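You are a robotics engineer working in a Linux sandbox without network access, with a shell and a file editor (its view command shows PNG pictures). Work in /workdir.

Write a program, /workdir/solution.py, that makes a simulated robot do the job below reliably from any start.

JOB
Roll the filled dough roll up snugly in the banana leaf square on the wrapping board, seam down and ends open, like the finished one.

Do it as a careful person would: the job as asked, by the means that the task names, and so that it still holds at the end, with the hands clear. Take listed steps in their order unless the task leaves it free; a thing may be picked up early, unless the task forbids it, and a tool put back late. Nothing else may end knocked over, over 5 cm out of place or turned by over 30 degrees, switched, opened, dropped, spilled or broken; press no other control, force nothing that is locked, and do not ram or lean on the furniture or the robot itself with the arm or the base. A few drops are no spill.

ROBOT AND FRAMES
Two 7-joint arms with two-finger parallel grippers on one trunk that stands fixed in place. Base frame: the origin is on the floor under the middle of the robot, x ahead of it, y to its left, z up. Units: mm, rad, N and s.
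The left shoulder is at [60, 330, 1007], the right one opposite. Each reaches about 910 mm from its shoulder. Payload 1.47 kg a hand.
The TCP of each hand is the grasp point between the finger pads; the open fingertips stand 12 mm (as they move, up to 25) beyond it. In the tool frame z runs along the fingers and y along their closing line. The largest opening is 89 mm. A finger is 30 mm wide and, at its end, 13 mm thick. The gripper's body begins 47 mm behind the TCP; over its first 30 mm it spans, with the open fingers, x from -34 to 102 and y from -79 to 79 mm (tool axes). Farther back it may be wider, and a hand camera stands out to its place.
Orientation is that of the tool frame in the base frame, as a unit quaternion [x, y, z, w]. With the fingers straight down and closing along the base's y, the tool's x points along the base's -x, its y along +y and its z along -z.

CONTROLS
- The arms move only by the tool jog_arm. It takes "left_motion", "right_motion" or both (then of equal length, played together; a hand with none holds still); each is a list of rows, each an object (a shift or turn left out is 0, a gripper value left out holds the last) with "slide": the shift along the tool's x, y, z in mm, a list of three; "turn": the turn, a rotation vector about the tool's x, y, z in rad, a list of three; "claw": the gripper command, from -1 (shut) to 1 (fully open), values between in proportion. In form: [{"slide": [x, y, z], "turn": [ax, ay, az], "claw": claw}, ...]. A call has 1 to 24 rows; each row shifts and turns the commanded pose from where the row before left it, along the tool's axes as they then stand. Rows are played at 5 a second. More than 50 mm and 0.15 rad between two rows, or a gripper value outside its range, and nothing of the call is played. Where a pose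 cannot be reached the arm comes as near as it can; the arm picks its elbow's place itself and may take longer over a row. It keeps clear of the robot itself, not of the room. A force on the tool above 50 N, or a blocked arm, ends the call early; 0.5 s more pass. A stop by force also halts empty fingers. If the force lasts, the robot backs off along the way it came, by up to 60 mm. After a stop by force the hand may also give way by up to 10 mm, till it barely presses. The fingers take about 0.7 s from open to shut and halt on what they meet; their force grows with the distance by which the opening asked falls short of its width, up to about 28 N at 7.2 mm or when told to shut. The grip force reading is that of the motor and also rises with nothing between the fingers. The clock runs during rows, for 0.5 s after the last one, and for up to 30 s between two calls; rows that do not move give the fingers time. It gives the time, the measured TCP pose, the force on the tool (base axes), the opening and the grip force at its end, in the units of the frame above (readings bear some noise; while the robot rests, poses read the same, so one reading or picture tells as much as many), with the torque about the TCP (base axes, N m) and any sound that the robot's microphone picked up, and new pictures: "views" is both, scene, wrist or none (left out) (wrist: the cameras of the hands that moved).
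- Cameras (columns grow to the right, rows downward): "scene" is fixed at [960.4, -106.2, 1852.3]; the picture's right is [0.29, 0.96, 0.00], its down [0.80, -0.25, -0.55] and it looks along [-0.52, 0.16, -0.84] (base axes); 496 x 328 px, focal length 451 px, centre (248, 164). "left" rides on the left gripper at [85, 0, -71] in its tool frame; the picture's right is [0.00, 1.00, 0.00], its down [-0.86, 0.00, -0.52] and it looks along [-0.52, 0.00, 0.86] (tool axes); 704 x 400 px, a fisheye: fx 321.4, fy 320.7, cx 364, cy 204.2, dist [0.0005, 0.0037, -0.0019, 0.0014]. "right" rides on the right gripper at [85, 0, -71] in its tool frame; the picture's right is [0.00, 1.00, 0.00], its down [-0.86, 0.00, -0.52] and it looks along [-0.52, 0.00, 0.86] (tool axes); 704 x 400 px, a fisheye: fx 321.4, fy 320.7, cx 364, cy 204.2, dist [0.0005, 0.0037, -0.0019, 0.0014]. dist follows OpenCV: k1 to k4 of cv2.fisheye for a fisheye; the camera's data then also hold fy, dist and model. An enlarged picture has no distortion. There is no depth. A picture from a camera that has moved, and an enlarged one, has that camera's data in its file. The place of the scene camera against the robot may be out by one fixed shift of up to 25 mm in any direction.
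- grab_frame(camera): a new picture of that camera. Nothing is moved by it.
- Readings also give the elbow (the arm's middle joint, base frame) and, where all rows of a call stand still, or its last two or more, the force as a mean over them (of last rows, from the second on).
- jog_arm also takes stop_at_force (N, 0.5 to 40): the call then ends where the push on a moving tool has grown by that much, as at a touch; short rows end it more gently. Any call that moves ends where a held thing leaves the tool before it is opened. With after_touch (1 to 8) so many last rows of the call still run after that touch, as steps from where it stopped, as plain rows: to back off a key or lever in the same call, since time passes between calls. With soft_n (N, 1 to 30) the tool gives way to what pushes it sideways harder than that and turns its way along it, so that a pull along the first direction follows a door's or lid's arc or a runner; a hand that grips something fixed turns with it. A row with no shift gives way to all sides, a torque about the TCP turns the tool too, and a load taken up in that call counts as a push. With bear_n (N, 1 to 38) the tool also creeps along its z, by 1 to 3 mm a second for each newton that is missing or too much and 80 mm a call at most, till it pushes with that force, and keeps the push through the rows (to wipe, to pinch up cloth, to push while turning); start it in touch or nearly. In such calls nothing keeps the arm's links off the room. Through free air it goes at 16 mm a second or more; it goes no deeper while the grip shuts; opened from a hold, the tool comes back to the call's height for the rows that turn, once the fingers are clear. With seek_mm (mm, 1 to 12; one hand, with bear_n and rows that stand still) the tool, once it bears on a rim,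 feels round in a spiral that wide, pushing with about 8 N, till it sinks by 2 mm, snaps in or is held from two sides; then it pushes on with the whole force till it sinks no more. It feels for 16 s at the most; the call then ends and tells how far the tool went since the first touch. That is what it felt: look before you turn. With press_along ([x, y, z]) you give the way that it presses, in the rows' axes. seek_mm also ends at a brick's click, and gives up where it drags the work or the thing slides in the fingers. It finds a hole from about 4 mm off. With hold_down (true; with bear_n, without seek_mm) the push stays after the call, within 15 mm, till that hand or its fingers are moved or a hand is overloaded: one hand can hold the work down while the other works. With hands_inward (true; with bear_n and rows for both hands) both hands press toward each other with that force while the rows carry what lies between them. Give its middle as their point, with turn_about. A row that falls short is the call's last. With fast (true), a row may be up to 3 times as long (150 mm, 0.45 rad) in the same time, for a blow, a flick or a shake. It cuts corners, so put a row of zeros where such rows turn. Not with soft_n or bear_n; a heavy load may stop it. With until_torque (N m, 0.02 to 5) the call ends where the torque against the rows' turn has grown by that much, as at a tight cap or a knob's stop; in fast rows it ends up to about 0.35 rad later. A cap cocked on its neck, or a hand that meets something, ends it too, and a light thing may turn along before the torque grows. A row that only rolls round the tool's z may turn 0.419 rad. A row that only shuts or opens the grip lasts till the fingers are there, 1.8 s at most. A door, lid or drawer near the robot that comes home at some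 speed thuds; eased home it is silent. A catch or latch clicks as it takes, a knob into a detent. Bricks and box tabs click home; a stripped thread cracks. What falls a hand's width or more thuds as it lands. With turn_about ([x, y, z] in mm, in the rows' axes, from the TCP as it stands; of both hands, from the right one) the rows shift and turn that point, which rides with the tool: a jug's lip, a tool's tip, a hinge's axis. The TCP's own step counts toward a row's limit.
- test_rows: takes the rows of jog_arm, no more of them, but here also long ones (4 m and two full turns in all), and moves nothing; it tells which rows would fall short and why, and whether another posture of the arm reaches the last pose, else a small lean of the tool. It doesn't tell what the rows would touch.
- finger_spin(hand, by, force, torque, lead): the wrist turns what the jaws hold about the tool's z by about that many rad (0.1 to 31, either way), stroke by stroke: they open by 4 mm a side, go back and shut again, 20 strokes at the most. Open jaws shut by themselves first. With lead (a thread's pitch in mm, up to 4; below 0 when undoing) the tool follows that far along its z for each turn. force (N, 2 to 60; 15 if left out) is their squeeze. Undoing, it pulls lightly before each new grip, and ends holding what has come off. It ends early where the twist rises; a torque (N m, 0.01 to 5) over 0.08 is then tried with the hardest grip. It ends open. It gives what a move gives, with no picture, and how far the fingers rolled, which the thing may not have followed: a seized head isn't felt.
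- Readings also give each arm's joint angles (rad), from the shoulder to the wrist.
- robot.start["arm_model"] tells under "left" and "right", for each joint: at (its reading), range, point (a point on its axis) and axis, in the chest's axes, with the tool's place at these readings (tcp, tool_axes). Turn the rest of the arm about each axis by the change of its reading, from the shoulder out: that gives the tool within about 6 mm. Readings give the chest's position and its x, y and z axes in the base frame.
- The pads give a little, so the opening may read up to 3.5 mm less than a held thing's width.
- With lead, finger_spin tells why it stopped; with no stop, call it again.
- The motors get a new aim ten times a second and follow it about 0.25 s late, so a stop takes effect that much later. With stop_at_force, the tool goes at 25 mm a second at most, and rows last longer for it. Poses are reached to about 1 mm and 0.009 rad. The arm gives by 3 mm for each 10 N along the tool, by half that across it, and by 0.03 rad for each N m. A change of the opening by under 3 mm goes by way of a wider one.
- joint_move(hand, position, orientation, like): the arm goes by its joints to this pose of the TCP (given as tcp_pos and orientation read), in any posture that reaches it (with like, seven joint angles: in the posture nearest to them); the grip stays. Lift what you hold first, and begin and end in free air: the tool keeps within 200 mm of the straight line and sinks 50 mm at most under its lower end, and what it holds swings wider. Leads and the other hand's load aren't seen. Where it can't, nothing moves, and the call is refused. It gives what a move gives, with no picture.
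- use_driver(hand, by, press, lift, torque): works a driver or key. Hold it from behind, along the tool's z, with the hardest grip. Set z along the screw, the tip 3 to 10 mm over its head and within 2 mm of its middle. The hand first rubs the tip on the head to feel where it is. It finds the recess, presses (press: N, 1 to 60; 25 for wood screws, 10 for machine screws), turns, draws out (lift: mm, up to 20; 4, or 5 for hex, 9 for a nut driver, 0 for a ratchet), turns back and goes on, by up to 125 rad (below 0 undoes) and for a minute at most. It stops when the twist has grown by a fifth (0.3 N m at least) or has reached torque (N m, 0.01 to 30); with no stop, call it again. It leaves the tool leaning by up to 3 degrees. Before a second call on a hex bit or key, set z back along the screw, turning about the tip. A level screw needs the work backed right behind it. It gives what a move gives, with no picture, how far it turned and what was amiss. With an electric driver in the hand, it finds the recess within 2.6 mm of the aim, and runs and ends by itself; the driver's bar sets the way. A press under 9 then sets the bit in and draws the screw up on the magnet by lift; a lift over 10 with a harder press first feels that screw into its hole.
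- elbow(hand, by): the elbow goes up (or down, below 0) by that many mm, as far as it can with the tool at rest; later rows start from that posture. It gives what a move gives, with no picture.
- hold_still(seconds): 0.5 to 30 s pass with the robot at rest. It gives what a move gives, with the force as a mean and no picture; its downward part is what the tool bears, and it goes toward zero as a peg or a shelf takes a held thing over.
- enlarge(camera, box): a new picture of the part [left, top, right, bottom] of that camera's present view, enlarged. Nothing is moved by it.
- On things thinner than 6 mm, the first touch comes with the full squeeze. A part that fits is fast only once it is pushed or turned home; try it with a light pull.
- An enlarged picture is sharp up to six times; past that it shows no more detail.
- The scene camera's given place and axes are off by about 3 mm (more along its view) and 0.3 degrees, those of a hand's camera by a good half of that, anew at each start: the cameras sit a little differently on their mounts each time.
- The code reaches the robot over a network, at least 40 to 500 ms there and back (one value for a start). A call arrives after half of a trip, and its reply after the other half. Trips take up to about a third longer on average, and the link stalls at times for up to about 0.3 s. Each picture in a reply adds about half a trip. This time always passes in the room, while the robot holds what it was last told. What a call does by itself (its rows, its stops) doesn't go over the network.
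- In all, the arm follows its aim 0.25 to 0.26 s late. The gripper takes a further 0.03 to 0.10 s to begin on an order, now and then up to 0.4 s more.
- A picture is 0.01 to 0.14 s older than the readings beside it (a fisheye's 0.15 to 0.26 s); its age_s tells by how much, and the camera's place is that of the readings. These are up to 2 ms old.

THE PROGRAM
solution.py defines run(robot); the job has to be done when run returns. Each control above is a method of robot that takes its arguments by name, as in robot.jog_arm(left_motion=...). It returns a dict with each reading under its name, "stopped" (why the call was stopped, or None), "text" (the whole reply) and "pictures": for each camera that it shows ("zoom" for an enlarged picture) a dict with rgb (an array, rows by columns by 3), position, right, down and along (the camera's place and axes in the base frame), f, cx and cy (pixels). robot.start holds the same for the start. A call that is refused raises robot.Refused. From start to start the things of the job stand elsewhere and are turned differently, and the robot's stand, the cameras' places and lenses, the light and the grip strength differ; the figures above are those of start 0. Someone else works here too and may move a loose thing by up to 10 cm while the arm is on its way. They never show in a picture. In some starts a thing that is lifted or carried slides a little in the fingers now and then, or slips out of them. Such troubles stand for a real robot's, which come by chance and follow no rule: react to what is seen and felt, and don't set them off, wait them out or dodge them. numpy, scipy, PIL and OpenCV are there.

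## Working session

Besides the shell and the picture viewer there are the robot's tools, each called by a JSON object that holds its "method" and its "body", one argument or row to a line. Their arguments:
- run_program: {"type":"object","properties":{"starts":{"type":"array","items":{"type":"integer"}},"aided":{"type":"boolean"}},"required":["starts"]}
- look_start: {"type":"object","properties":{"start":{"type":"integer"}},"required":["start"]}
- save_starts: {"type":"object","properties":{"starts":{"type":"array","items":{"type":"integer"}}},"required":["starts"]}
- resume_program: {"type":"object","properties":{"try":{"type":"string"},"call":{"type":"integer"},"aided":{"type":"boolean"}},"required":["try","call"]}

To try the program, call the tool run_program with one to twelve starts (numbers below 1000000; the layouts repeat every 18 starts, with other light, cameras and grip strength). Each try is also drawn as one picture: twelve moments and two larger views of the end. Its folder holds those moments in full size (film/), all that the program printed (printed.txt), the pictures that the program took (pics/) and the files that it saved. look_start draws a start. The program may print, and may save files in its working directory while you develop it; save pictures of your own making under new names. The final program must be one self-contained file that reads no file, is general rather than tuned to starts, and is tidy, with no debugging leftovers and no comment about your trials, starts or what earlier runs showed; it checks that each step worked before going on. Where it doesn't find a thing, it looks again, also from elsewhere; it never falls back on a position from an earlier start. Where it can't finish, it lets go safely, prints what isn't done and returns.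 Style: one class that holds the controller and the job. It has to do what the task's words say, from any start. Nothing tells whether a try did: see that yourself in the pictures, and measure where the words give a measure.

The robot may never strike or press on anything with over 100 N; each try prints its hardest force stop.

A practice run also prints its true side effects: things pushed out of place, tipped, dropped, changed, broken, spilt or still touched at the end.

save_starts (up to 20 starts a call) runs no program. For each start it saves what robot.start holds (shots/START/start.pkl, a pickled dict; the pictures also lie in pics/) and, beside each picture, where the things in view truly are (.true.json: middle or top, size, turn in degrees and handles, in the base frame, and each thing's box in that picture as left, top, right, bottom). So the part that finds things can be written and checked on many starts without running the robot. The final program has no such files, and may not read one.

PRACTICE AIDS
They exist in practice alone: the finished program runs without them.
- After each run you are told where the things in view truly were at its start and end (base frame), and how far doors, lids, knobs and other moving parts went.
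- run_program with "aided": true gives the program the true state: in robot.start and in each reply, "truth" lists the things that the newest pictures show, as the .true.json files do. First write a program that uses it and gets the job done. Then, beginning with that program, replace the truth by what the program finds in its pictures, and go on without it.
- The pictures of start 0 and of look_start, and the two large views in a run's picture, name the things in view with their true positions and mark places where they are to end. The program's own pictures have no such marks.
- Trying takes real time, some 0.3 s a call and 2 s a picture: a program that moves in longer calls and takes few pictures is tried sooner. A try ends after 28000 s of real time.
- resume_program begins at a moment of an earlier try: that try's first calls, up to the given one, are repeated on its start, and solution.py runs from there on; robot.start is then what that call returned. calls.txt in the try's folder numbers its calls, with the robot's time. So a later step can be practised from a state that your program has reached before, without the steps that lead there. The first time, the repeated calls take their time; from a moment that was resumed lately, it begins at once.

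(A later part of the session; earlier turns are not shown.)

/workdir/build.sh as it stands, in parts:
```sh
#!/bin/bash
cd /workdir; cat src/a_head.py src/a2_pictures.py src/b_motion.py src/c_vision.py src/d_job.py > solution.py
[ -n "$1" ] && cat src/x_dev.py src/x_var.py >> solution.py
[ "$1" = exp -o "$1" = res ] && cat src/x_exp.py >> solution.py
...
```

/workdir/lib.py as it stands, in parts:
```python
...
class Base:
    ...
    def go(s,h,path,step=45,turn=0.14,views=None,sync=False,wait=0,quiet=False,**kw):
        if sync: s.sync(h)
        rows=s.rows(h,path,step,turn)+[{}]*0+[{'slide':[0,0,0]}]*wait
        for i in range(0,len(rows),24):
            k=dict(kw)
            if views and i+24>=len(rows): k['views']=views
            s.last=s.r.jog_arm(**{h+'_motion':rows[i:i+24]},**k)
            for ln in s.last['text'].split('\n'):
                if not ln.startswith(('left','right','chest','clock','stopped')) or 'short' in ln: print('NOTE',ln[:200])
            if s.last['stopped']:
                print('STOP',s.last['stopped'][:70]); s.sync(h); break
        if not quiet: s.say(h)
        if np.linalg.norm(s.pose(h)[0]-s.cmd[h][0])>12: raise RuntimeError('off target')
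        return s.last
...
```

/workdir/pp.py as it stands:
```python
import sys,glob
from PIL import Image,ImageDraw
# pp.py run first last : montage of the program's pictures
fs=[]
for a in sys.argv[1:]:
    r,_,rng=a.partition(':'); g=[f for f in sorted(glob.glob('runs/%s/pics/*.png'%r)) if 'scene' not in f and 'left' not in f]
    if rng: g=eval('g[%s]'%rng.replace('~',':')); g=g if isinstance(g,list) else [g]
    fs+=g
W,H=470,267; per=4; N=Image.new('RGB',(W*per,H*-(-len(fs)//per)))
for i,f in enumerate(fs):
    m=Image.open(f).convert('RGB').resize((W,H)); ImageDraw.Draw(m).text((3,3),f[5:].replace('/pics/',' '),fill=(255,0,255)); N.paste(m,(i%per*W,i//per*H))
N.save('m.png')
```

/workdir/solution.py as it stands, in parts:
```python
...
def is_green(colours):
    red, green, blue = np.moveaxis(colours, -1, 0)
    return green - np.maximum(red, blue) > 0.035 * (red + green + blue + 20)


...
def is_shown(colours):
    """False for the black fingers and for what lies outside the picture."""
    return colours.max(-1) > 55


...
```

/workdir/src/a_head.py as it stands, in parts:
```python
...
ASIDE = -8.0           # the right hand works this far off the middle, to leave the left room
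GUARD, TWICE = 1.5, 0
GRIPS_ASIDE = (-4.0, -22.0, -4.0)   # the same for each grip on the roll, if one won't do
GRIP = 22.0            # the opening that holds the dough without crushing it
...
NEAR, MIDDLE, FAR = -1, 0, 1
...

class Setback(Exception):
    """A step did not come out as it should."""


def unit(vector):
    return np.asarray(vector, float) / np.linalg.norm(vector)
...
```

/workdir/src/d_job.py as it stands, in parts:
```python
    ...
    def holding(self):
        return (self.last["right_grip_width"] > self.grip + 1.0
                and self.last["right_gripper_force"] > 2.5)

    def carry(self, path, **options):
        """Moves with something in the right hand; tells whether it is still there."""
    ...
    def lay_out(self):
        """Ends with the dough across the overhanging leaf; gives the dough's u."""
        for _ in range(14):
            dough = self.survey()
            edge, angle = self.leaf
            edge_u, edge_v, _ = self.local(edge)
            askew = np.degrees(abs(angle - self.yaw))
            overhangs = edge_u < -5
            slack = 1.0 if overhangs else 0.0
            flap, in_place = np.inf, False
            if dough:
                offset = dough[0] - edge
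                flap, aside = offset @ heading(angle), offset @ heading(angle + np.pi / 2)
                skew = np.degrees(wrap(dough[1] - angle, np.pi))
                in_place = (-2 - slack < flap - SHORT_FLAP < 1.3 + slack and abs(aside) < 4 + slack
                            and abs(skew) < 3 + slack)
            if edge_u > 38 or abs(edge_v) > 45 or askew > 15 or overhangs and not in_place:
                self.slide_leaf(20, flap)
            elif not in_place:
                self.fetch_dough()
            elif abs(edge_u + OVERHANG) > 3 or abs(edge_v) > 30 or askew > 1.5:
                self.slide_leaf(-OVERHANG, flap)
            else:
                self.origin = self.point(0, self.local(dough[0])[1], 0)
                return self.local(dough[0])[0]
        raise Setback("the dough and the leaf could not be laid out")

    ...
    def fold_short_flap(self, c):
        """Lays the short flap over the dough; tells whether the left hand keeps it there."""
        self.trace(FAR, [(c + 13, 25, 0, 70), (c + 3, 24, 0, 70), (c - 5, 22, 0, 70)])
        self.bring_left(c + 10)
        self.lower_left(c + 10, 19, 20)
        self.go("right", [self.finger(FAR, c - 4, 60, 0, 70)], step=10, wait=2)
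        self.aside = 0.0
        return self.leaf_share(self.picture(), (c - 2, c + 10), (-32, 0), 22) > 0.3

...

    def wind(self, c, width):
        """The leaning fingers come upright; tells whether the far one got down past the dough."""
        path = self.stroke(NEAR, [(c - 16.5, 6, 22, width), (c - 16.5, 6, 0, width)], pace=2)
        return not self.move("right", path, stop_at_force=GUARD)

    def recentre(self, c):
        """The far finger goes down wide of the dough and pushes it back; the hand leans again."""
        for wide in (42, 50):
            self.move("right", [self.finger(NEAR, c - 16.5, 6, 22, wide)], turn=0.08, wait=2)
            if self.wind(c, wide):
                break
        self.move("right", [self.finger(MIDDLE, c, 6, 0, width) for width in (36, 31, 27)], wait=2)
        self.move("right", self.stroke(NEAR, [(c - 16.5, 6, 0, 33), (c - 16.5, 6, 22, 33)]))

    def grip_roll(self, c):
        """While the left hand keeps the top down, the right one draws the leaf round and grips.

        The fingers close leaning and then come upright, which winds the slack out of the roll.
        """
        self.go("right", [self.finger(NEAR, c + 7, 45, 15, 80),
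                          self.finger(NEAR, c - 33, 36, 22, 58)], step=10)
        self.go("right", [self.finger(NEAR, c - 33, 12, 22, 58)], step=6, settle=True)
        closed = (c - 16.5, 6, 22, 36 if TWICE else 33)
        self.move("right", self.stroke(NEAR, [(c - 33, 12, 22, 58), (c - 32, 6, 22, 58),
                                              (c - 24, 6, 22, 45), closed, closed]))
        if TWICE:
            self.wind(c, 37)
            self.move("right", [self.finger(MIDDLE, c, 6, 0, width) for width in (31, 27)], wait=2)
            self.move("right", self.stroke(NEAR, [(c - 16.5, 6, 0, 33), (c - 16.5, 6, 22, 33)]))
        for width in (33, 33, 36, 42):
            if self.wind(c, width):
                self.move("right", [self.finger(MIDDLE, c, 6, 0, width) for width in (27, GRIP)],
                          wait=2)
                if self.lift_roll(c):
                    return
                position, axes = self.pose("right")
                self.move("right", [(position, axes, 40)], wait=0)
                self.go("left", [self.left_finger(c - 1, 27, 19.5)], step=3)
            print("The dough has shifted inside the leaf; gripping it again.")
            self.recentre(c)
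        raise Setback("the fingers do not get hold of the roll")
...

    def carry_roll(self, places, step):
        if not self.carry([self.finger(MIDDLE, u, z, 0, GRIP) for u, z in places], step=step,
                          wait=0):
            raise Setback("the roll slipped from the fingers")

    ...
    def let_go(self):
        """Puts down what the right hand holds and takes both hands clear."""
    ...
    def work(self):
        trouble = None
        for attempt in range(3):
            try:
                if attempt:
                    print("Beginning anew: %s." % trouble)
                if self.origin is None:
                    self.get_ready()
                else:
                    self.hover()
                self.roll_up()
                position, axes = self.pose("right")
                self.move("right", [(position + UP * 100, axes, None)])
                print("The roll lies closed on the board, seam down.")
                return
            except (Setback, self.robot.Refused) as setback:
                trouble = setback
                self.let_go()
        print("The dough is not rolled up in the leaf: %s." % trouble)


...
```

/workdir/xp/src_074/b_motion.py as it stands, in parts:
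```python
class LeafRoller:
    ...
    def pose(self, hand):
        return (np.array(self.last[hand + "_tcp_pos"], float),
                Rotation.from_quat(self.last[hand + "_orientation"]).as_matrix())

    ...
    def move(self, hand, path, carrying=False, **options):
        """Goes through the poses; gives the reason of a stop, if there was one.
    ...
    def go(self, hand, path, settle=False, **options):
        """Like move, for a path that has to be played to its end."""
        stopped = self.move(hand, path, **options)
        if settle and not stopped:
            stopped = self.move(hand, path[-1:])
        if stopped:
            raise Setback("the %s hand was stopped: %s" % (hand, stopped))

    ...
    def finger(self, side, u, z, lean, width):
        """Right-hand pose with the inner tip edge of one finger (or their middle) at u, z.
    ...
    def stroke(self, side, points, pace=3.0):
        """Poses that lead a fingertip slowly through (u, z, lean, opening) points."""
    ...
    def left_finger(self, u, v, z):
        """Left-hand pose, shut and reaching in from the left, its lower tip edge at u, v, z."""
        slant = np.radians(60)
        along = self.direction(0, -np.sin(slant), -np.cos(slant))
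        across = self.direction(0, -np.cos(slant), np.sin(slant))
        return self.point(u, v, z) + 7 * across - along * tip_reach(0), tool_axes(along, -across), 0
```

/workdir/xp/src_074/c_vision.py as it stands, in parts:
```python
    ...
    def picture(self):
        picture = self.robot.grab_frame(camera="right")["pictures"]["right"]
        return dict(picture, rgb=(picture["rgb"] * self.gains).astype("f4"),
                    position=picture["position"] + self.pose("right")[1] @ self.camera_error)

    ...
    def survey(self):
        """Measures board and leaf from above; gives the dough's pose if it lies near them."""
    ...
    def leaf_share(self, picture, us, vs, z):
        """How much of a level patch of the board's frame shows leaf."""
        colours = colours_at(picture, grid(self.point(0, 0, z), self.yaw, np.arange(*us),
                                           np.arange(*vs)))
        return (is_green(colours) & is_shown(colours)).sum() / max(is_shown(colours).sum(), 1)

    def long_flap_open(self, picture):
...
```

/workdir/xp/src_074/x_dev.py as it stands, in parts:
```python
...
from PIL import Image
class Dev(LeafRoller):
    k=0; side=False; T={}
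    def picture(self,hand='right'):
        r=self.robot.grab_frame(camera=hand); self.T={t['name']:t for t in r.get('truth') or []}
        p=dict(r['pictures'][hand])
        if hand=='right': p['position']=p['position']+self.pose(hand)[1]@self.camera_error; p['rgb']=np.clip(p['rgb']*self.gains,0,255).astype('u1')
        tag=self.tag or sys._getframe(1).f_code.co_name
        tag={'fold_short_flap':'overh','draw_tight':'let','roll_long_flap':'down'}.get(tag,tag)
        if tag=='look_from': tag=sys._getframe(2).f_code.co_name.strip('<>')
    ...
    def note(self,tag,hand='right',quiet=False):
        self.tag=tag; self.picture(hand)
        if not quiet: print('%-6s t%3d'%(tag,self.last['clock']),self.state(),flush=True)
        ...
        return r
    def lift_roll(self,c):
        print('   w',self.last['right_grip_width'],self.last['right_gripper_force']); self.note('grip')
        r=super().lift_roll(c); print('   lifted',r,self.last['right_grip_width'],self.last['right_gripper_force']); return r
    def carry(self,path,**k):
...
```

View /workdir/m.png

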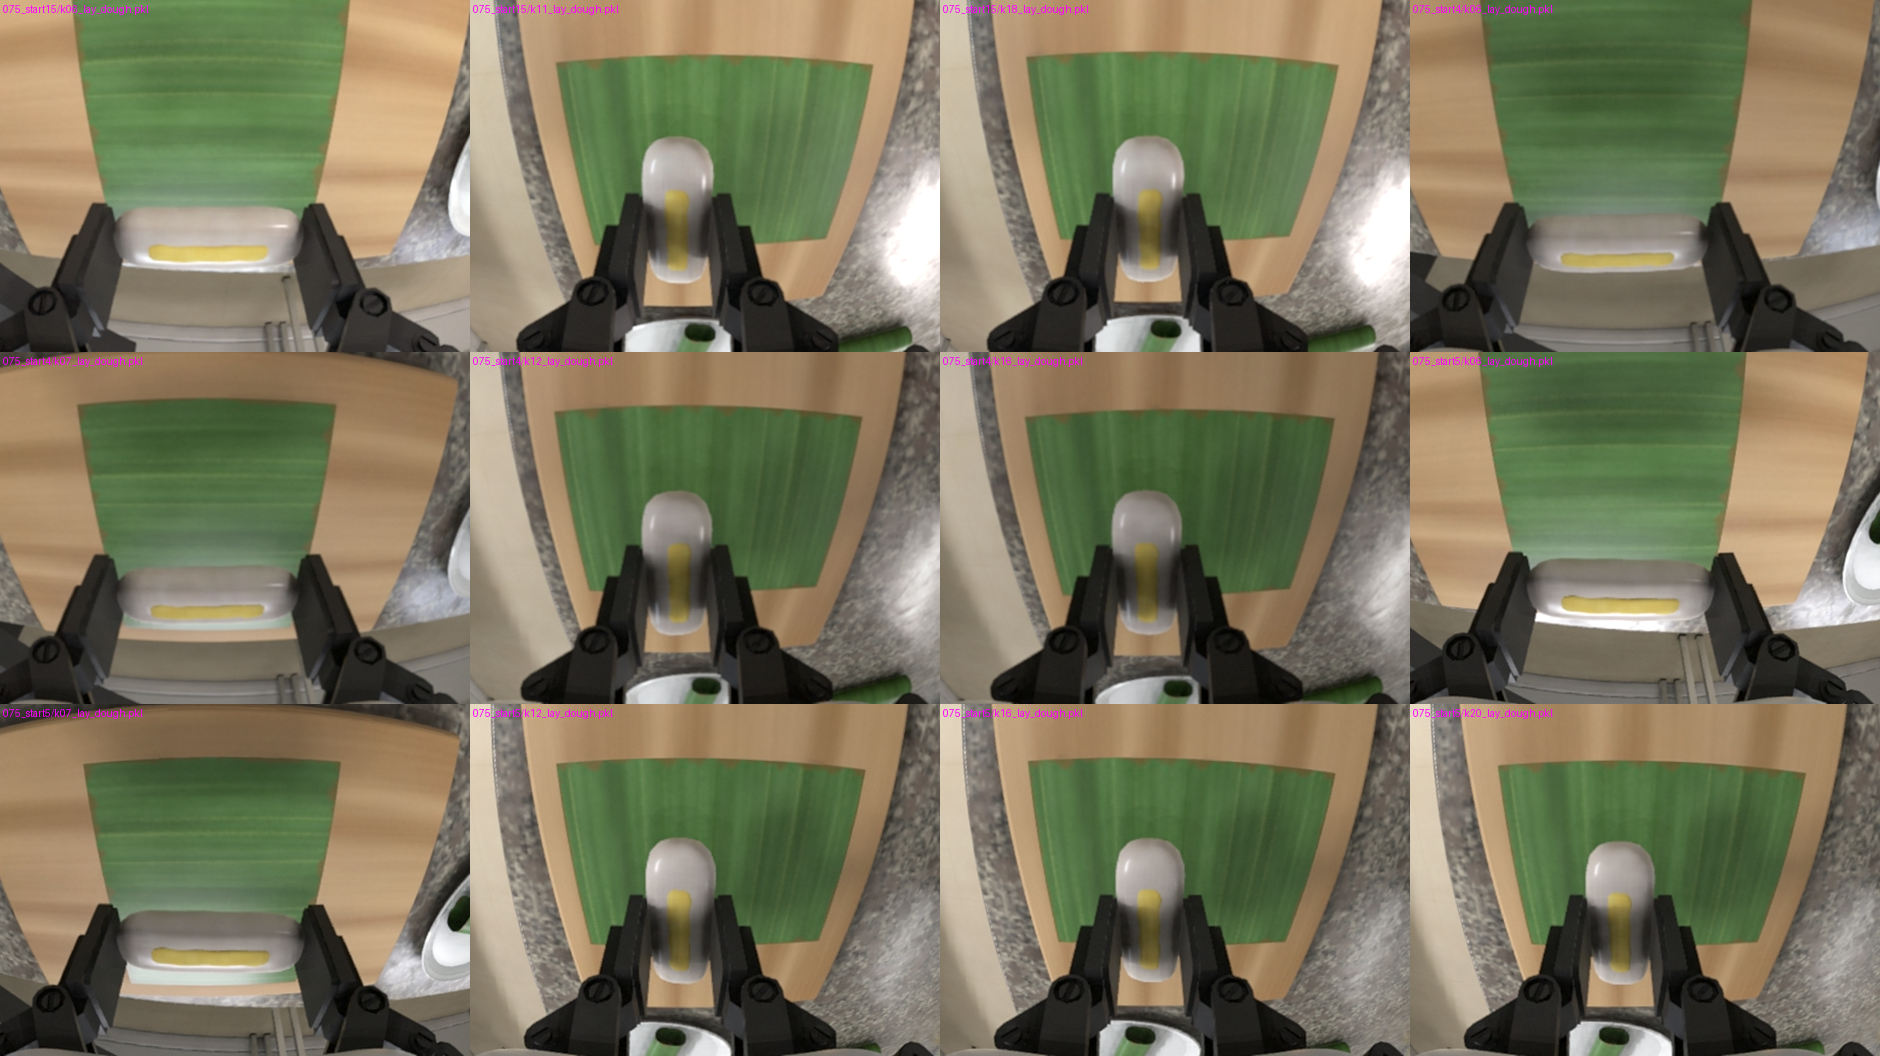

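```bash
cd /workdir; python3 - <<'E'
import re
p='src/d_job.py'; s=open(p).read()
old=s[s.index('    def wind(self, c, width):'):s.index('    def carry_roll(self, places, step):')]
new='''    def wind(self, c, width):
        """The leaning fingers come upright, which winds the slack out of the roll.

        Tells whether the far one got down beside the dough, and did not land on it.
        """
        path = self.stroke(NEAR, [(c - 16.5, 6, 22, width), (c - 16.5, 6, 0, width)], pace=2)
        return not self.move("right", path, stop_at_force=1.5)

    def lies_flat(self):
        """A narrow grip tells that the dough has tipped inside the leaf, and would slip out."""
        return self.holding() and self.last["right_grip_width"] > GRIP + 3

    def lift_roll(self, c, width):
        """Grips and lifts the roll; the left hand stays over it, and takes it back if it slips."""
        self.move("right", [self.finger(MIDDLE, c, 6, 0, narrower)
                            for narrower in (43, 36, 31, 27, GRIP) if narrower < width - 3], wait=2)
        if self.lies_flat():
            self.go("left", [self.left_finger(c, 27, 34)], step=8, wait=0)
            lifted = self.carry([self.finger(MIDDLE, c, 16, 0, GRIP)], step=2.5, wait=2)
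            if lifted and self.lies_flat():
                self.go("left", [self.left_finger(c, 130, 100)], step=45, wait=0)
                return True
        self.move("right", [self.pose("right") + (40,)], wait=0)
        self.go("left", [self.left_finger(c - 1, 27, 19.5)], step=3)
        return False

    def grip_roll(self, c):
        """While the left hand keeps the top down, the right one draws the leaf round and grips."""
        self.go("right", [self.finger(NEAR, c + 7, 45, 15, 80),
                          self.finger(NEAR, c - 33, 36, 22, 58)], step=10)
        self.go("right", [self.finger(NEAR, c - 33, 12, 22, 58)], step=6, settle=True)
        closed = (c - 16.5, 6, 22, 33)
        self.move("right", self.stroke(NEAR, [(c - 33, 12, 22, 58), (c - 32, 6, 22, 58),
                                              (c - 24, 6, 22, 45), closed, closed]))
        if self.wind(c, 33) and self.lift_roll(c, 33):
            return
        for width in (41, 46, 46, 52):
            print("The dough has shifted inside the leaf; taking a wider grip.")
            self.move("right", [self.finger(NEAR, c - 16.5, 6, 22, width)], turn=0.08, wait=2)
            if self.wind(c, width) and self.lift_roll(c, width):
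                return
        raise Setback("the fingers do not get hold of the roll")

'''
s=s.replace(old,new)
s=s.replace("for _ in range(14):\n            dough = self.survey()","for attempt in range(14):\n            dough = self.survey()")
s=s.replace("slack = 1.0 if overhangs else 0.0","slack = min(0.15 * attempt, 1.5) + (1.0 if overhangs else 0.0)")
open(p,'w').write(s)
p='src/a_head.py'; s=open(p).read()
s=s.replace("GUARD, TWICE = 1.5, 0\n","")
s=s.replace('''class Setback(Exception):
    """A step did not come out as it should."""


''','')
open(p,'w').write(s)
p='src/c_vision.py'; s=open(p).read()
s=s.replace('''        return (is_green(colours) & is_shown(colours)).sum() / max(is_shown(colours).sum(), 1)
''','''        green = is_green(colours)
        return green.sum() / max((green | is_shown(colours)).sum(), 1)
''')
open(p,'w').write(s)
p='src/d_job.py'; s=open(p).read()
s=s.replace("self.leaf_share(self.picture(), (c - 2, c + 10), (-32, 0), 22) > 0.3","self.leaf_share(self.picture(), (c - 4, c + 6), (-32, 0), 22) > 0.4")
open(p,'w').write(s)
for p in ('src/b_motion.py','src/c_vision.py','src/d_job.py'):
    s=open(p).read(); s=s.replace('Setback','RuntimeError'); open(p,'w').write(s)
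p='src/x_dev.py'; s=open(p).read(); s=s.replace("class Dev(LeafRoller):","Setback=RuntimeError\nclass Dev(LeafRoller):",1).replace("def lift_roll(self,c):\n        print('   w',self.last['right_grip_width'],self.last['right_gripper_force']); self.note('grip')\n        r=super().lift_roll(c);","def lift_roll(self,c,w):\n        r=super().lift_roll(c,w);"); open(p,'w').write(s)
E
./build.sh; awk 'length>100' solution.py; python3 -m pyflakes solution.py 2>&1 | head; sed -n 1,50p solution.py; grep -n -A6 "def lay_out" solution.py; wc -l solution.py
```

```text
python3.13: No module named pyflakes
"""Rolls the filled dough roll up in the banana leaf square, seam down and ends open.

The work is described in the board's frame: u runs from the board's near edge away from
the robot, v along that edge to the left, z up from the board's top.

1. The dough is laid across the leaf, and the leaf is slid till it overhangs the near edge.
2. The short flap is scooped up and held against the dough, and both are turned half round.
3. The short flap is laid over the dough; the left hand keeps it down.
4. The long flap is scooped up, rolled over the short one and drawn tight.
5. The roll is lifted a little and set down on the free end, which its weight then holds.
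"""
import cv2
import numpy as np
from scipy import ndimage, optimize
from scipy.spatial.transform import Rotation

UP = np.array([0.0, 0.0, 1.0])
COUNTER_Z, SAUCER_Z, RIM_Z, BOARD_Z = 800.0, 804.5, 815.0, 818.0
BOARD_SIZE = (190.0, 260.0)
LEAF_SIZE = (150.0, 115.0)
LEAF_RIM = 1.2         # the leaf's brown rim, which lies outside its green
DOUGH_SIZE = (26.0, 72.0)
DOUGH_MIDDLE = 8.5     # height of the dough's middle over what it lies on
SHORT_FLAP = 57.0      # leaf between its near edge and the middle of the dough
OVERHANG = 20.0        # leaf beyond the board's edge, for a finger to get under
SEAM_U = 53.0          # where the finished roll is set down
ASIDE = -8.0           # the right hand works this far off the middle, to leave the left room
GRIPS_ASIDE = (-4.0, -22.0, -4.0)   # the same for each grip on the roll, if one won't do
GRIP = 22.0            # the opening that holds the dough without crushing it
END_GRIP = 68.0        # the same for a hold by its ends
NEAR, MIDDLE, FAR = -1, 0, 1
OUT_OF_REACH = "out of reach"
ROOM_TINT = np.array([1.09, 1.02, 0.89])   # the mean colour that pictures are balanced to
AHEAD = np.array([550.0, 0.0, BOARD_Z])
RIGHT_SHOULDER = np.array([60.0, -330.0, 1007.0])
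ARM_REACH = 750.0
LOOKOUTS = ((450, -100, 1100), (400, 120, 1100), (480, -300, 1100))
LEFT_REST = np.array([330.0, 520.0, 1150.0])
LEFT_WAYS = ((130, 100), (170, 140), (220, 200), (280, 160), (150, 220))
HOVER_WAYS = ((0, 190), (70, 190), (140, 190), (140, 260))
WRIST_WAYS = ((-35, 0, 90), (-35, 0, 130), (-35, -60, 130), (-70, -60, 130), (0, -100, 170))
LEFT_POSTURE = (0.2, 0.2, 0.25, 2.5, -0.5, -0.7, -1.4)
RIGHT_POSTURE = (0.5, 0.0, 0.0, 1.9, 0.0, 1.4, -1.5)
WRIST_OVER = (1.0, -0.3, 0.0, 2.9, 1.6, -0.9, 0.9)


def unit(vector):
    return np.asarray(vector, float) / np.linalg.norm(vector)


672:    def lay_out(self):
673-        """Ends with the dough across the overhanging leaf; gives the dough's u."""
674-        for attempt in range(14):
675-            dough = self.survey()
676-            edge, angle = self.leaf
677-            edge_u, edge_v, _ = self.local(edge)
678-            askew = np.degrees(abs(angle - self.yaw))
1010 solution.py
```

```bash
cd /workdir; python3 - <<'E'
p='src/d_job.py'; s=open(p).read()
s=s.replace('''                trouble = setback
                self.let_go()
''','''                trouble = setback
            with suppress(RuntimeError, self.robot.Refused):
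                self.let_go()
''')
open(p,'w').write(s)
p='src/a_head.py'; s=open(p).read()
s=s.replace('import cv2\n','from contextlib import suppress\n\nimport cv2\n'); open(p,'w').write(s)
E
./build.sh; tail -32 solution.py; mkdir -p xp/src_076; cp src/*.py xp/src_076
```

```text
                      step=3, stop_at_force=3)
        width = max(self.last["right_grip_width"], 46)
        position, axes = self.pose("right")
        self.move("right", [(position, axes, width)], wait=3)
        self.move("right", [(position + UP * 60, axes, width)], step=8)
        self.rest_left()
        self.move("right", [(at_height(position, BOARD_Z + 170), axes, width)], step=25)

    def work(self):
        trouble = None
        for attempt in range(3):
            try:
                if attempt:
                    print("Beginning anew: %s." % trouble)
                if self.origin is None:
                    self.get_ready()
                else:
                    self.hover()
                self.roll_up()
                position, axes = self.pose("right")
                self.move("right", [(position + UP * 100, axes, None)])
                print("The roll lies closed on the board, seam down.")
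                return
            except (RuntimeError, self.robot.Refused) as setback:
                trouble = setback
            with suppress(RuntimeError, self.robot.Refused):
                self.let_go()
        print("The dough is not rolled up in the leaf: %s." % trouble)


def run(robot):
    LeafRoller(robot).work()
```

{"method": "run_program", "body": {
  "starts": [54,55,56,57,58,59,60,61,62,63,64,65]
}}

```text
start 54: the program ran to its end; ended at 309 s after 132 calls; force stops 0; side effects: none; picture: runs/076_start54/film.png
truly, at the start (base frame, mm): banana leaf square middle [597.0, 21.0, 818.0]; filled dough roll middle [439.0, 258.0, 813.0], turned -118.0 degrees; blue saucer middle [428.0, 241.0, 808.0], turned 124.0 degrees; wrapping board middle [599.0, 23.0, 809.0], turned -45.0 degrees; starch tub lid middle [658.0, 233.0, 897.0], turned 135.0 degrees; steel mixing bowl middle [580.0, 438.0, 845.0], turned 135.0 degrees; starch tub middle [658.0, 233.0, 850.0], turned 135.0 degrees; finished leaf roll middle [746.0, -166.0, 815.0], turned -53.0 degrees; white saucer middle [746.0, -166.0, 808.0], turned 135.0 degrees; bean tub lid middle [753.0, 350.0, 897.0], turned 135.0 degrees
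truly, at the end (base frame, mm): banana leaf square middle [566.0, -8.0, 830.0]; filled dough roll middle [566.0, -9.0, 827.0], turned 134.0 degrees; wrapping board middle [599.0, 23.0, 809.0], turned -45.0 degrees; starch tub lid middle [658.0, 233.0, 897.0], turned 135.0 degrees; finished leaf roll middle [746.0, -166.0, 815.0], turned -53.0 degrees; starch tub middle [658.0, 233.0, 850.0], turned 135.0 degrees; white saucer middle [746.0, -166.0, 808.0], turned 135.0 degrees; blue saucer middle [428.0, 241.0, 808.0], turned 124.0 degrees; steel mixing bowl middle [580.0, 438.0, 845.0], turned 135.0 degrees; bean tub lid middle [753.0, 350.0, 897.0], turned 135.0 degrees; bean tub middle [753.0, 350.0, 850.0], turned 135.0 degrees
The dough has shifted inside the leaf; taking a wider grip.
The roll lies closed on the board, seam down.

start 55: the program ran to its end; ended at 290 s after 149 calls; force stops 0; side effects: none; picture: runs/076_start55/film.png
truly, at the start (base frame, mm): banana leaf square middle [646.0, 17.0, 818.0]; filled dough roll middle [462.0, 147.0, 813.0], turned 34.0 degrees; blue saucer middle [463.0, 186.0, 808.0], turned 139.0 degrees; wrapping board middle [648.0, 19.0, 809.0], turned -41.0 degrees; finished leaf roll middle [817.0, -166.0, 815.0], turned -53.0 degrees; starch tub lid middle [728.0, 233.0, 897.0], turned 135.0 degrees; white saucer middle [817.0, -166.0, 808.0], turned 135.0 degrees
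truly, at the end (base frame, mm): banana leaf square middle [619.0, -16.0, 829.0]; filled dough roll middle [619.0, -17.0, 827.0], turned -39.0 degrees; wrapping board middle [648.0, 19.0, 809.0], turned -41.0 degrees; starch tub lid middle [728.0, 233.0, 897.0], turned 135.0 degrees; finished leaf roll middle [817.0, -166.0, 815.0], turned -53.0 degrees; white saucer middle [817.0, -166.0, 808.0], turned 135.0 degrees; starch tub middle [728.0, 233.0, 850.0], turned 135.0 degrees; blue saucer middle [463.0, 186.0, 808.0], turned 139.0 degrees; bean tub lid middle [824.0, 350.0, 897.0], turned 135.0 degrees
The roll lies closed on the board, seam down.

start 56: the program ran to its end; ended at 268 s after 130 calls; force stops 0; side effects: none; picture: runs/076_start56/film.png
truly, at the start (base frame, mm): banana leaf square middle [638.0, -140.0, 818.0]; filled dough roll middle [450.0, 54.0, 813.0], turned -1.0 degrees; blue saucer middle [448.0, 83.0, 808.0], turned 145.0 degrees; starch tub lid middle [728.0, 92.0, 897.0], turned 135.0 degrees; steel mixing bowl middle [651.0, 297.0, 845.0], turned 135.0 degrees; starch tub middle [728.0, 92.0, 850.0], turned 135.0 degrees; bean tub lid middle [824.0, 209.0, 897.0], turned 135.0 degrees; wrapping board middle [640.0, -138.0, 809.0], turned -45.0 degrees
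truly, at the end (base frame, mm): banana leaf square middle [611.0, -169.0, 829.0]; filled dough roll middle [611.0, -170.0, 827.0], turned -44.0 degrees; wrapping board middle [640.0, -138.0, 809.0], turned -45.0 degrees; starch tub lid middle [728.0, 92.0, 897.0], turned 135.0 degrees; finished leaf roll middle [817.0, -308.0, 815.0], turned -53.0 degrees; white saucer middle [817.0, -308.0, 808.0], turned 135.0 degrees; starch tub middle [728.0, 92.0, 850.0], turned 135.0 degrees; blue saucer middle [448.0, 83.0, 808.0], turned 145.0 degrees; bean tub lid middle [824.0, 209.0, 897.0], turned 135.0 degrees
The roll lies closed on the board, seam down.

start 57: the program ran to its end; ended at 313 s after 147 calls; force stops 0; side effects: none; picture: runs/076_start57/film.png
truly, at the start (base frame, mm): banana leaf square middle [662.0, -61.0, 818.0]; filled dough roll middle [514.0, 119.0, 813.0], turned 112.0 degrees; blue saucer middle [489.0, 130.0, 808.0], turned 115.0 degrees; wrapping board middle [664.0, -59.0, 809.0], turned -44.0 degrees; starch tub lid middle [728.0, 163.0, 897.0], turned 135.0 degrees; starch tub middle [728.0, 163.0, 850.0], turned 135.0 degrees; steel mixing bowl middle [651.0, 368.0, 845.0], turned 135.0 degrees
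truly, at the end (base frame, mm): banana leaf square middle [645.0, -99.0, 829.0]; filled dough roll middle [644.0, -101.0, 827.0], turned -44.0 degrees; wrapping board middle [664.0, -59.0, 809.0], turned -44.0 degrees; finished leaf roll middle [817.0, -237.0, 815.0], turned -53.0 degrees; white saucer middle [817.0, -237.0, 808.0], turned 135.0 degrees; starch tub lid middle [728.0, 163.0, 897.0], turned 135.0 degrees; starch tub middle [728.0, 163.0, 850.0], turned 135.0 degrees; blue saucer middle [489.0, 130.0, 808.0], turned 115.0 degrees; bean tub lid middle [824.0, 279.0, 897.0], turned 135.0 degrees
The dough is not in the hand; looking for it again.
The roll lies closed on the board, seam down.

start 58: the program ran to its end; ended at 275 s after 147 calls; force stops 0; side effects: none; picture: runs/076_start58/film.png
truly, at the start (base frame, mm): banana leaf square middle [636.0, -62.0, 818.0]; filled dough roll middle [520.0, 202.0, 808.0], turned 119.0 degrees; blue saucer middle [449.0, 140.0, 808.0], turned 139.0 degrees; starch tub lid middle [728.0, 163.0, 897.0], turned 135.0 degrees; wrapping board middle [638.0, -59.0, 809.0], turned -44.0 degrees; steel mixing bowl middle [651.0, 368.0, 845.0], turned 135.0 degrees
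truly, at the end (base frame, mm): banana leaf square middle [610.0, -94.0, 829.0]; filled dough roll middle [608.0, -93.0, 827.0], turned -44.0 degrees; wrapping board middle [638.0, -59.0, 809.0], turned -44.0 degrees; starch tub lid middle [728.0, 163.0, 897.0], turned 135.0 degrees; finished leaf roll middle [817.0, -237.0, 815.0], turned -53.0 degrees; white saucer middle [817.0, -237.0, 808.0], turned 135.0 degrees; starch tub middle [728.0, 163.0, 850.0], turned 135.0 degrees; blue saucer middle [449.0, 140.0, 808.0], turned 139.0 degrees; bean tub lid middle [824.0, 279.0, 897.0], turned 135.0 degrees
The roll lies closed on the board, seam down.

start 59: the program ran to its end; ended at 302 s after 151 calls; force stops 0; side effects: none; picture: runs/076_start59/film.png
truly, at the start (base frame, mm): banana leaf square middle [652.0, -128.0, 818.0]; filled dough roll middle [389.0, -14.0, 808.0], turned -65.0 degrees; blue saucer middle [470.0, 39.0, 808.0], turned 135.0 degrees; starch tub lid middle [728.0, 92.0, 897.0], turned 135.0 degrees; steel mixing bowl middle [651.0, 297.0, 845.0], turned 135.0 degrees; starch tub middle [728.0, 92.0, 850.0], turned 135.0 degrees
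truly, at the end (base frame, mm): banana leaf square middle [626.0, -158.0, 829.0]; filled dough roll middle [627.0, -160.0, 827.0], turned 142.0 degrees; wrapping board middle [654.0, -125.0, 809.0], turned -38.0 degrees; starch tub lid middle [728.0, 92.0, 897.0], turned 135.0 degrees; finished leaf roll middle [817.0, -308.0, 815.0], turned -53.0 degrees; white saucer middle [817.0, -308.0, 808.0], turned 135.0 degrees; starch tub middle [728.0, 92.0, 850.0], turned 135.0 degrees; blue saucer middle [470.0, 39.0, 808.0], turned 135.0 degrees; bean tub lid middle [824.0, 209.0, 897.0], turned 135.0 degrees
The roll lies closed on the board, seam down.

start 60: the program ran to its end; ended at 282 s after 150 calls; force stops 0; side effects: none; picture: runs/076_start60/film.png
truly, at the start (base frame, mm): banana leaf square middle [628.0, -74.0, 818.0]; filled dough roll middle [356.0, 176.0, 808.0], turned -162.0 degrees; blue saucer middle [435.0, 74.0, 808.0], turned 135.0 degrees; starch tub lid middle [693.0, 127.0, 897.0], turned 135.0 degrees; steel mixing bowl middle [615.0, 332.0, 845.0], turned 135.0 degrees; wrapping board middle [630.0, -72.0, 809.0], turned -47.0 degrees; starch tub middle [693.0, 127.0, 850.0], turned 135.0 degrees
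truly, at the end (base frame, mm): banana leaf square middle [599.0, -102.0, 828.0]; filled dough roll middle [597.0, -103.0, 827.0], turned 134.0 degrees; wrapping board middle [630.0, -72.0, 809.0], turned -47.0 degrees; starch tub lid middle [693.0, 127.0, 897.0], turned 135.0 degrees; starch tub middle [693.0, 127.0, 850.0], turned 135.0 degrees; finished leaf roll middle [781.0, -272.0, 815.0], turned -53.0 degrees; blue saucer middle [435.0, 74.0, 808.0], turned 135.0 degrees; white saucer middle [781.0, -272.0, 808.0], turned 135.0 degrees; bean tub lid middle [788.0, 244.0, 897.0], turned 135.0 degrees; bean tub middle [788.0, 244.0, 850.0], turned 135.0 degrees
The roll lies closed on the board, seam down.

start 61: the program ran to its end; ended at 282 s after 155 calls; force stops 0; side effects: none; picture: runs/076_start61/film.png
truly, at the start (base frame, mm): banana leaf square middle [615.0, -92.0, 818.0]; filled dough roll middle [498.0, 108.0, 813.0], turned 114.0 degrees; blue saucer middle [455.0, 86.0, 808.0], turned 137.0 degrees; wrapping board middle [617.0, -90.0, 809.0], turned -42.0 degrees; starch tub lid middle [693.0, 127.0, 897.0], turned 135.0 degrees; steel mixing bowl middle [615.0, 332.0, 845.0], turned 135.0 degrees; starch tub middle [693.0, 127.0, 850.0], turned 135.0 degrees
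truly, at the end (base frame, mm): banana leaf square middle [583.0, -119.0, 830.0]; filled dough roll middle [584.0, -121.0, 827.0], turned -41.0 degrees; wrapping board middle [617.0, -90.0, 809.0], turned -42.0 degrees; starch tub lid middle [693.0, 127.0, 897.0], turned 135.0 degrees; finished leaf roll middle [781.0, -272.0, 815.0], turned -53.0 degrees; white saucer middle [781.0, -272.0, 808.0], turned 135.0 degrees; starch tub middle [693.0, 127.0, 850.0], turned 135.0 degrees; blue saucer middle [455.0, 86.0, 808.0], turned 137.0 degrees; bean tub lid middle [788.0, 244.0, 897.0], turned 135.0 degrees
The roll lies closed on the board, seam down.

start 62: the program ran to its end; ended at 359 s after 159 calls; force stops 0; side effects: none; picture: runs/076_start62/film.png
truly, at the start (base frame, mm): banana leaf square middle [445.0, -141.0, 818.0]; filled dough roll middle [481.0, 163.0, 813.0], turned -176.0 degrees; wrapping board middle [448.0, -142.0, 809.0], turned -94.0 degrees; blue saucer middle [494.0, 120.0, 808.0], turned 111.0 degrees; starch tub lid middle [630.0, -50.0, 897.0], turned 90.0 degrees; finished leaf roll middle [410.0, -395.0, 815.0], turned -98.0 degrees; white saucer middle [410.0, -395.0, 808.0], turned 90.0 degrees; starch tub middle [630.0, -50.0, 850.0], turned 90.0 degrees; steel mixing bowl middle [720.0, 150.0, 845.0], turned 90.0 degrees
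truly, at the end (base frame, mm): banana leaf square middle [403.0, -141.0, 828.0]; filled dough roll middle [402.0, -140.0, 827.0], turned 86.0 degrees; wrapping board middle [448.0, -142.0, 809.0], turned -94.0 degrees; starch tub lid middle [630.0, -50.0, 897.0], turned 90.0 degrees; starch tub middle [630.0, -50.0, 850.0], turned 90.0 degrees; finished leaf roll middle [410.0, -395.0, 815.0], turned -98.0 degrees; white saucer middle [410.0, -395.0, 808.0], turned 90.0 degrees; blue saucer middle [494.0, 120.0, 808.0], turned 111.0 degrees; bean tub lid middle [780.0, -35.0, 897.0], turned 90.0 degrees; bean tub middle [780.0, -35.0, 850.0], turned 90.0 degrees
The roll lies closed on the board, seam down.

start 63: the program ran to its end; ended at 397 s after 174 calls; force stops 0; side effects: none; picture: runs/076_start63/film.png
truly, at the start (base frame, mm): banana leaf square middle [615.0, -148.0, 818.0]; filled dough roll middle [461.0, 132.0, 813.0], turned 16.0 degrees; wrapping board middle [617.0, -146.0, 809.0], turned -47.0 degrees; blue saucer middle [468.0, 86.0, 808.0], turned 129.0 degrees; steel mixing bowl middle [615.0, 262.0, 845.0], turned 135.0 degrees; starch tub lid middle [693.0, 57.0, 897.0], turned 135.0 degrees; finished leaf roll middle [781.0, -343.0, 815.0], turned -53.0 degrees; starch tub middle [693.0, 57.0, 850.0], turned 135.0 degrees; white saucer middle [781.0, -343.0, 808.0], turned 135.0 degrees
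truly, at the end (base frame, mm): banana leaf square middle [585.0, -174.0, 829.0]; filled dough roll middle [584.0, -176.0, 829.0], turned -49.0 degrees; wrapping board middle [617.0, -146.0, 809.0], turned -47.0 degrees; starch tub lid middle [693.0, 57.0, 897.0], turned 135.0 degrees; finished leaf roll middle [781.0, -343.0, 815.0], turned -53.0 degrees; white saucer middle [781.0, -343.0, 808.0], turned 135.0 degrees; starch tub middle [693.0, 57.0, 850.0], turned 135.0 degrees; blue saucer middle [468.0, 86.0, 808.0], turned 129.0 degrees; bean tub lid middle [788.0, 173.0, 897.0], turned 135.0 degrees; bean tub middle [788.0, 173.0, 850.0], turned 135.0 degrees
The dough has shifted inside the leaf; taking a wider grip.
The free end has sprung out; turning it under again.
The dough has shifted inside the leaf; taking a wider grip.
The roll lies closed on the board, seam down.

start 64: the program ran to its end; ended at 270 s after 132 calls; force stops 0; side effects: starch tub was pushed out of place; picture: runs/076_start64/film.png
truly, at the start (base frame, mm): banana leaf square middle [435.0, -150.0, 818.0]; filled dough roll middle [384.0, 150.0, 813.0], turned 57.0 degrees; blue saucer middle [406.0, 137.0, 808.0], turned 89.0 degrees; wrapping board middle [438.0, -150.0, 809.0], turned -106.0 degrees; finished leaf roll middle [410.0, -395.0, 815.0], turned -98.0 degrees; white saucer middle [410.0, -395.0, 808.0], turned 90.0 degrees; starch tub lid middle [630.0, -50.0, 897.0], turned 90.0 degrees; starch tub middle [630.0, -50.0, 850.0], turned 90.0 degrees; steel mixing bowl middle [720.0, 150.0, 845.0], turned 90.0 degrees
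truly, at the end (base frame, mm): banana leaf square middle [398.0, -138.0, 829.0]; filled dough roll middle [395.0, -139.0, 827.0], turned -105.0 degrees; wrapping board middle [438.0, -150.0, 809.0], turned -106.0 degrees; finished leaf roll middle [410.0, -395.0, 815.0], turned -98.0 degrees; white saucer middle [410.0, -395.0, 808.0], turned 90.0 degrees; starch tub lid middle [693.0, -31.0, 897.0], turned 55.0 degrees; blue saucer middle [406.0, 137.0, 808.0], turned 89.0 degrees; starch tub middle [693.0, -31.0, 850.0], turned 55.0 degrees; bean tub lid middle [794.0, -38.0, 897.0], turned 94.0 degrees; bean tub middle [794.0, -38.0, 850.0], turned 94.0 degrees
The roll lies closed on the board, seam down.

start 65: the program ran to its end; ended at 515 s after 287 calls; force stops 0; side effects: none; picture: runs/076_start65/film.png
truly, at the start (base frame, mm): banana leaf square middle [629.0, -87.0, 818.0]; filled dough roll middle [487.0, 124.0, 813.0], turned -126.0 degrees; blue saucer middle [479.0, 155.0, 808.0], turned 153.0 degrees; starch tub lid middle [693.0, 127.0, 897.0], turned 135.0 degrees; wrapping board middle [631.0, -85.0, 809.0], turned -44.0 degrees; steel mixing bowl middle [615.0, 332.0, 845.0], turned 135.0 degrees; starch tub middle [693.0, 127.0, 850.0], turned 135.0 degrees
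truly, at the end (base frame, mm): banana leaf square middle [601.0, -118.0, 831.0]; filled dough roll middle [600.0, -119.0, 827.0], turned 135.0 degrees; wrapping board middle [631.0, -85.0, 809.0], turned -44.0 degrees; finished leaf roll middle [781.0, -272.0, 815.0], turned -53.0 degrees; white saucer middle [781.0, -272.0, 808.0], turned 135.0 degrees
The dough is not in the hand; looking for it again.
The dough is not in the hand; looking for it again.
The dough has shifted inside the leaf; taking a wider grip.
The free end has sprung out; turning it under again.
The free end has sprung out; turning it under again.
The free end has sprung out; turning it under again.
Beginning anew: the free end does not stay under the roll.
Beginning anew: the leaf is not to be seen.
The dough is not rolled up in the leaf: the leaf is not to be seen.
```

```bash
cd /workdir; python3 pp.py 076_start5*:-1 2>/dev/null; python3 pp.py $(for i in 54 55 56 57 58 59 60 61 62 63 64; do echo 076_start$i:-1; done) 076_start65:-12; grep -n joint_move runs/076_start64/calls.txt runs/076_start62/calls.txt; tail -5 runs/076_start64/calls.txt
```

```text
runs/076_start64/calls.txt:4:4 10.1 s joint_move
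runs/076_start64/calls.txt:64:64 120.0 s joint_move
runs/076_start64/calls.txt:75:75 135.5 s joint_move
runs/076_start64/calls.txt:131:131 268.6 s joint_move
runs/076_start62/calls.txt:4:4 11.0 s joint_move
runs/076_start62/calls.txt:91:91 188.5 s joint_move
runs/076_start62/calls.txt:102:102 207.9 s joint_move
runs/076_start62/calls.txt:158:158 357.0 s joint_move
128 261.8 s hold_still
129 261.9 s grab_frame
130 263.1 s jog_arm
131 268.6 s joint_move
132 270.1 s jog_arm
```

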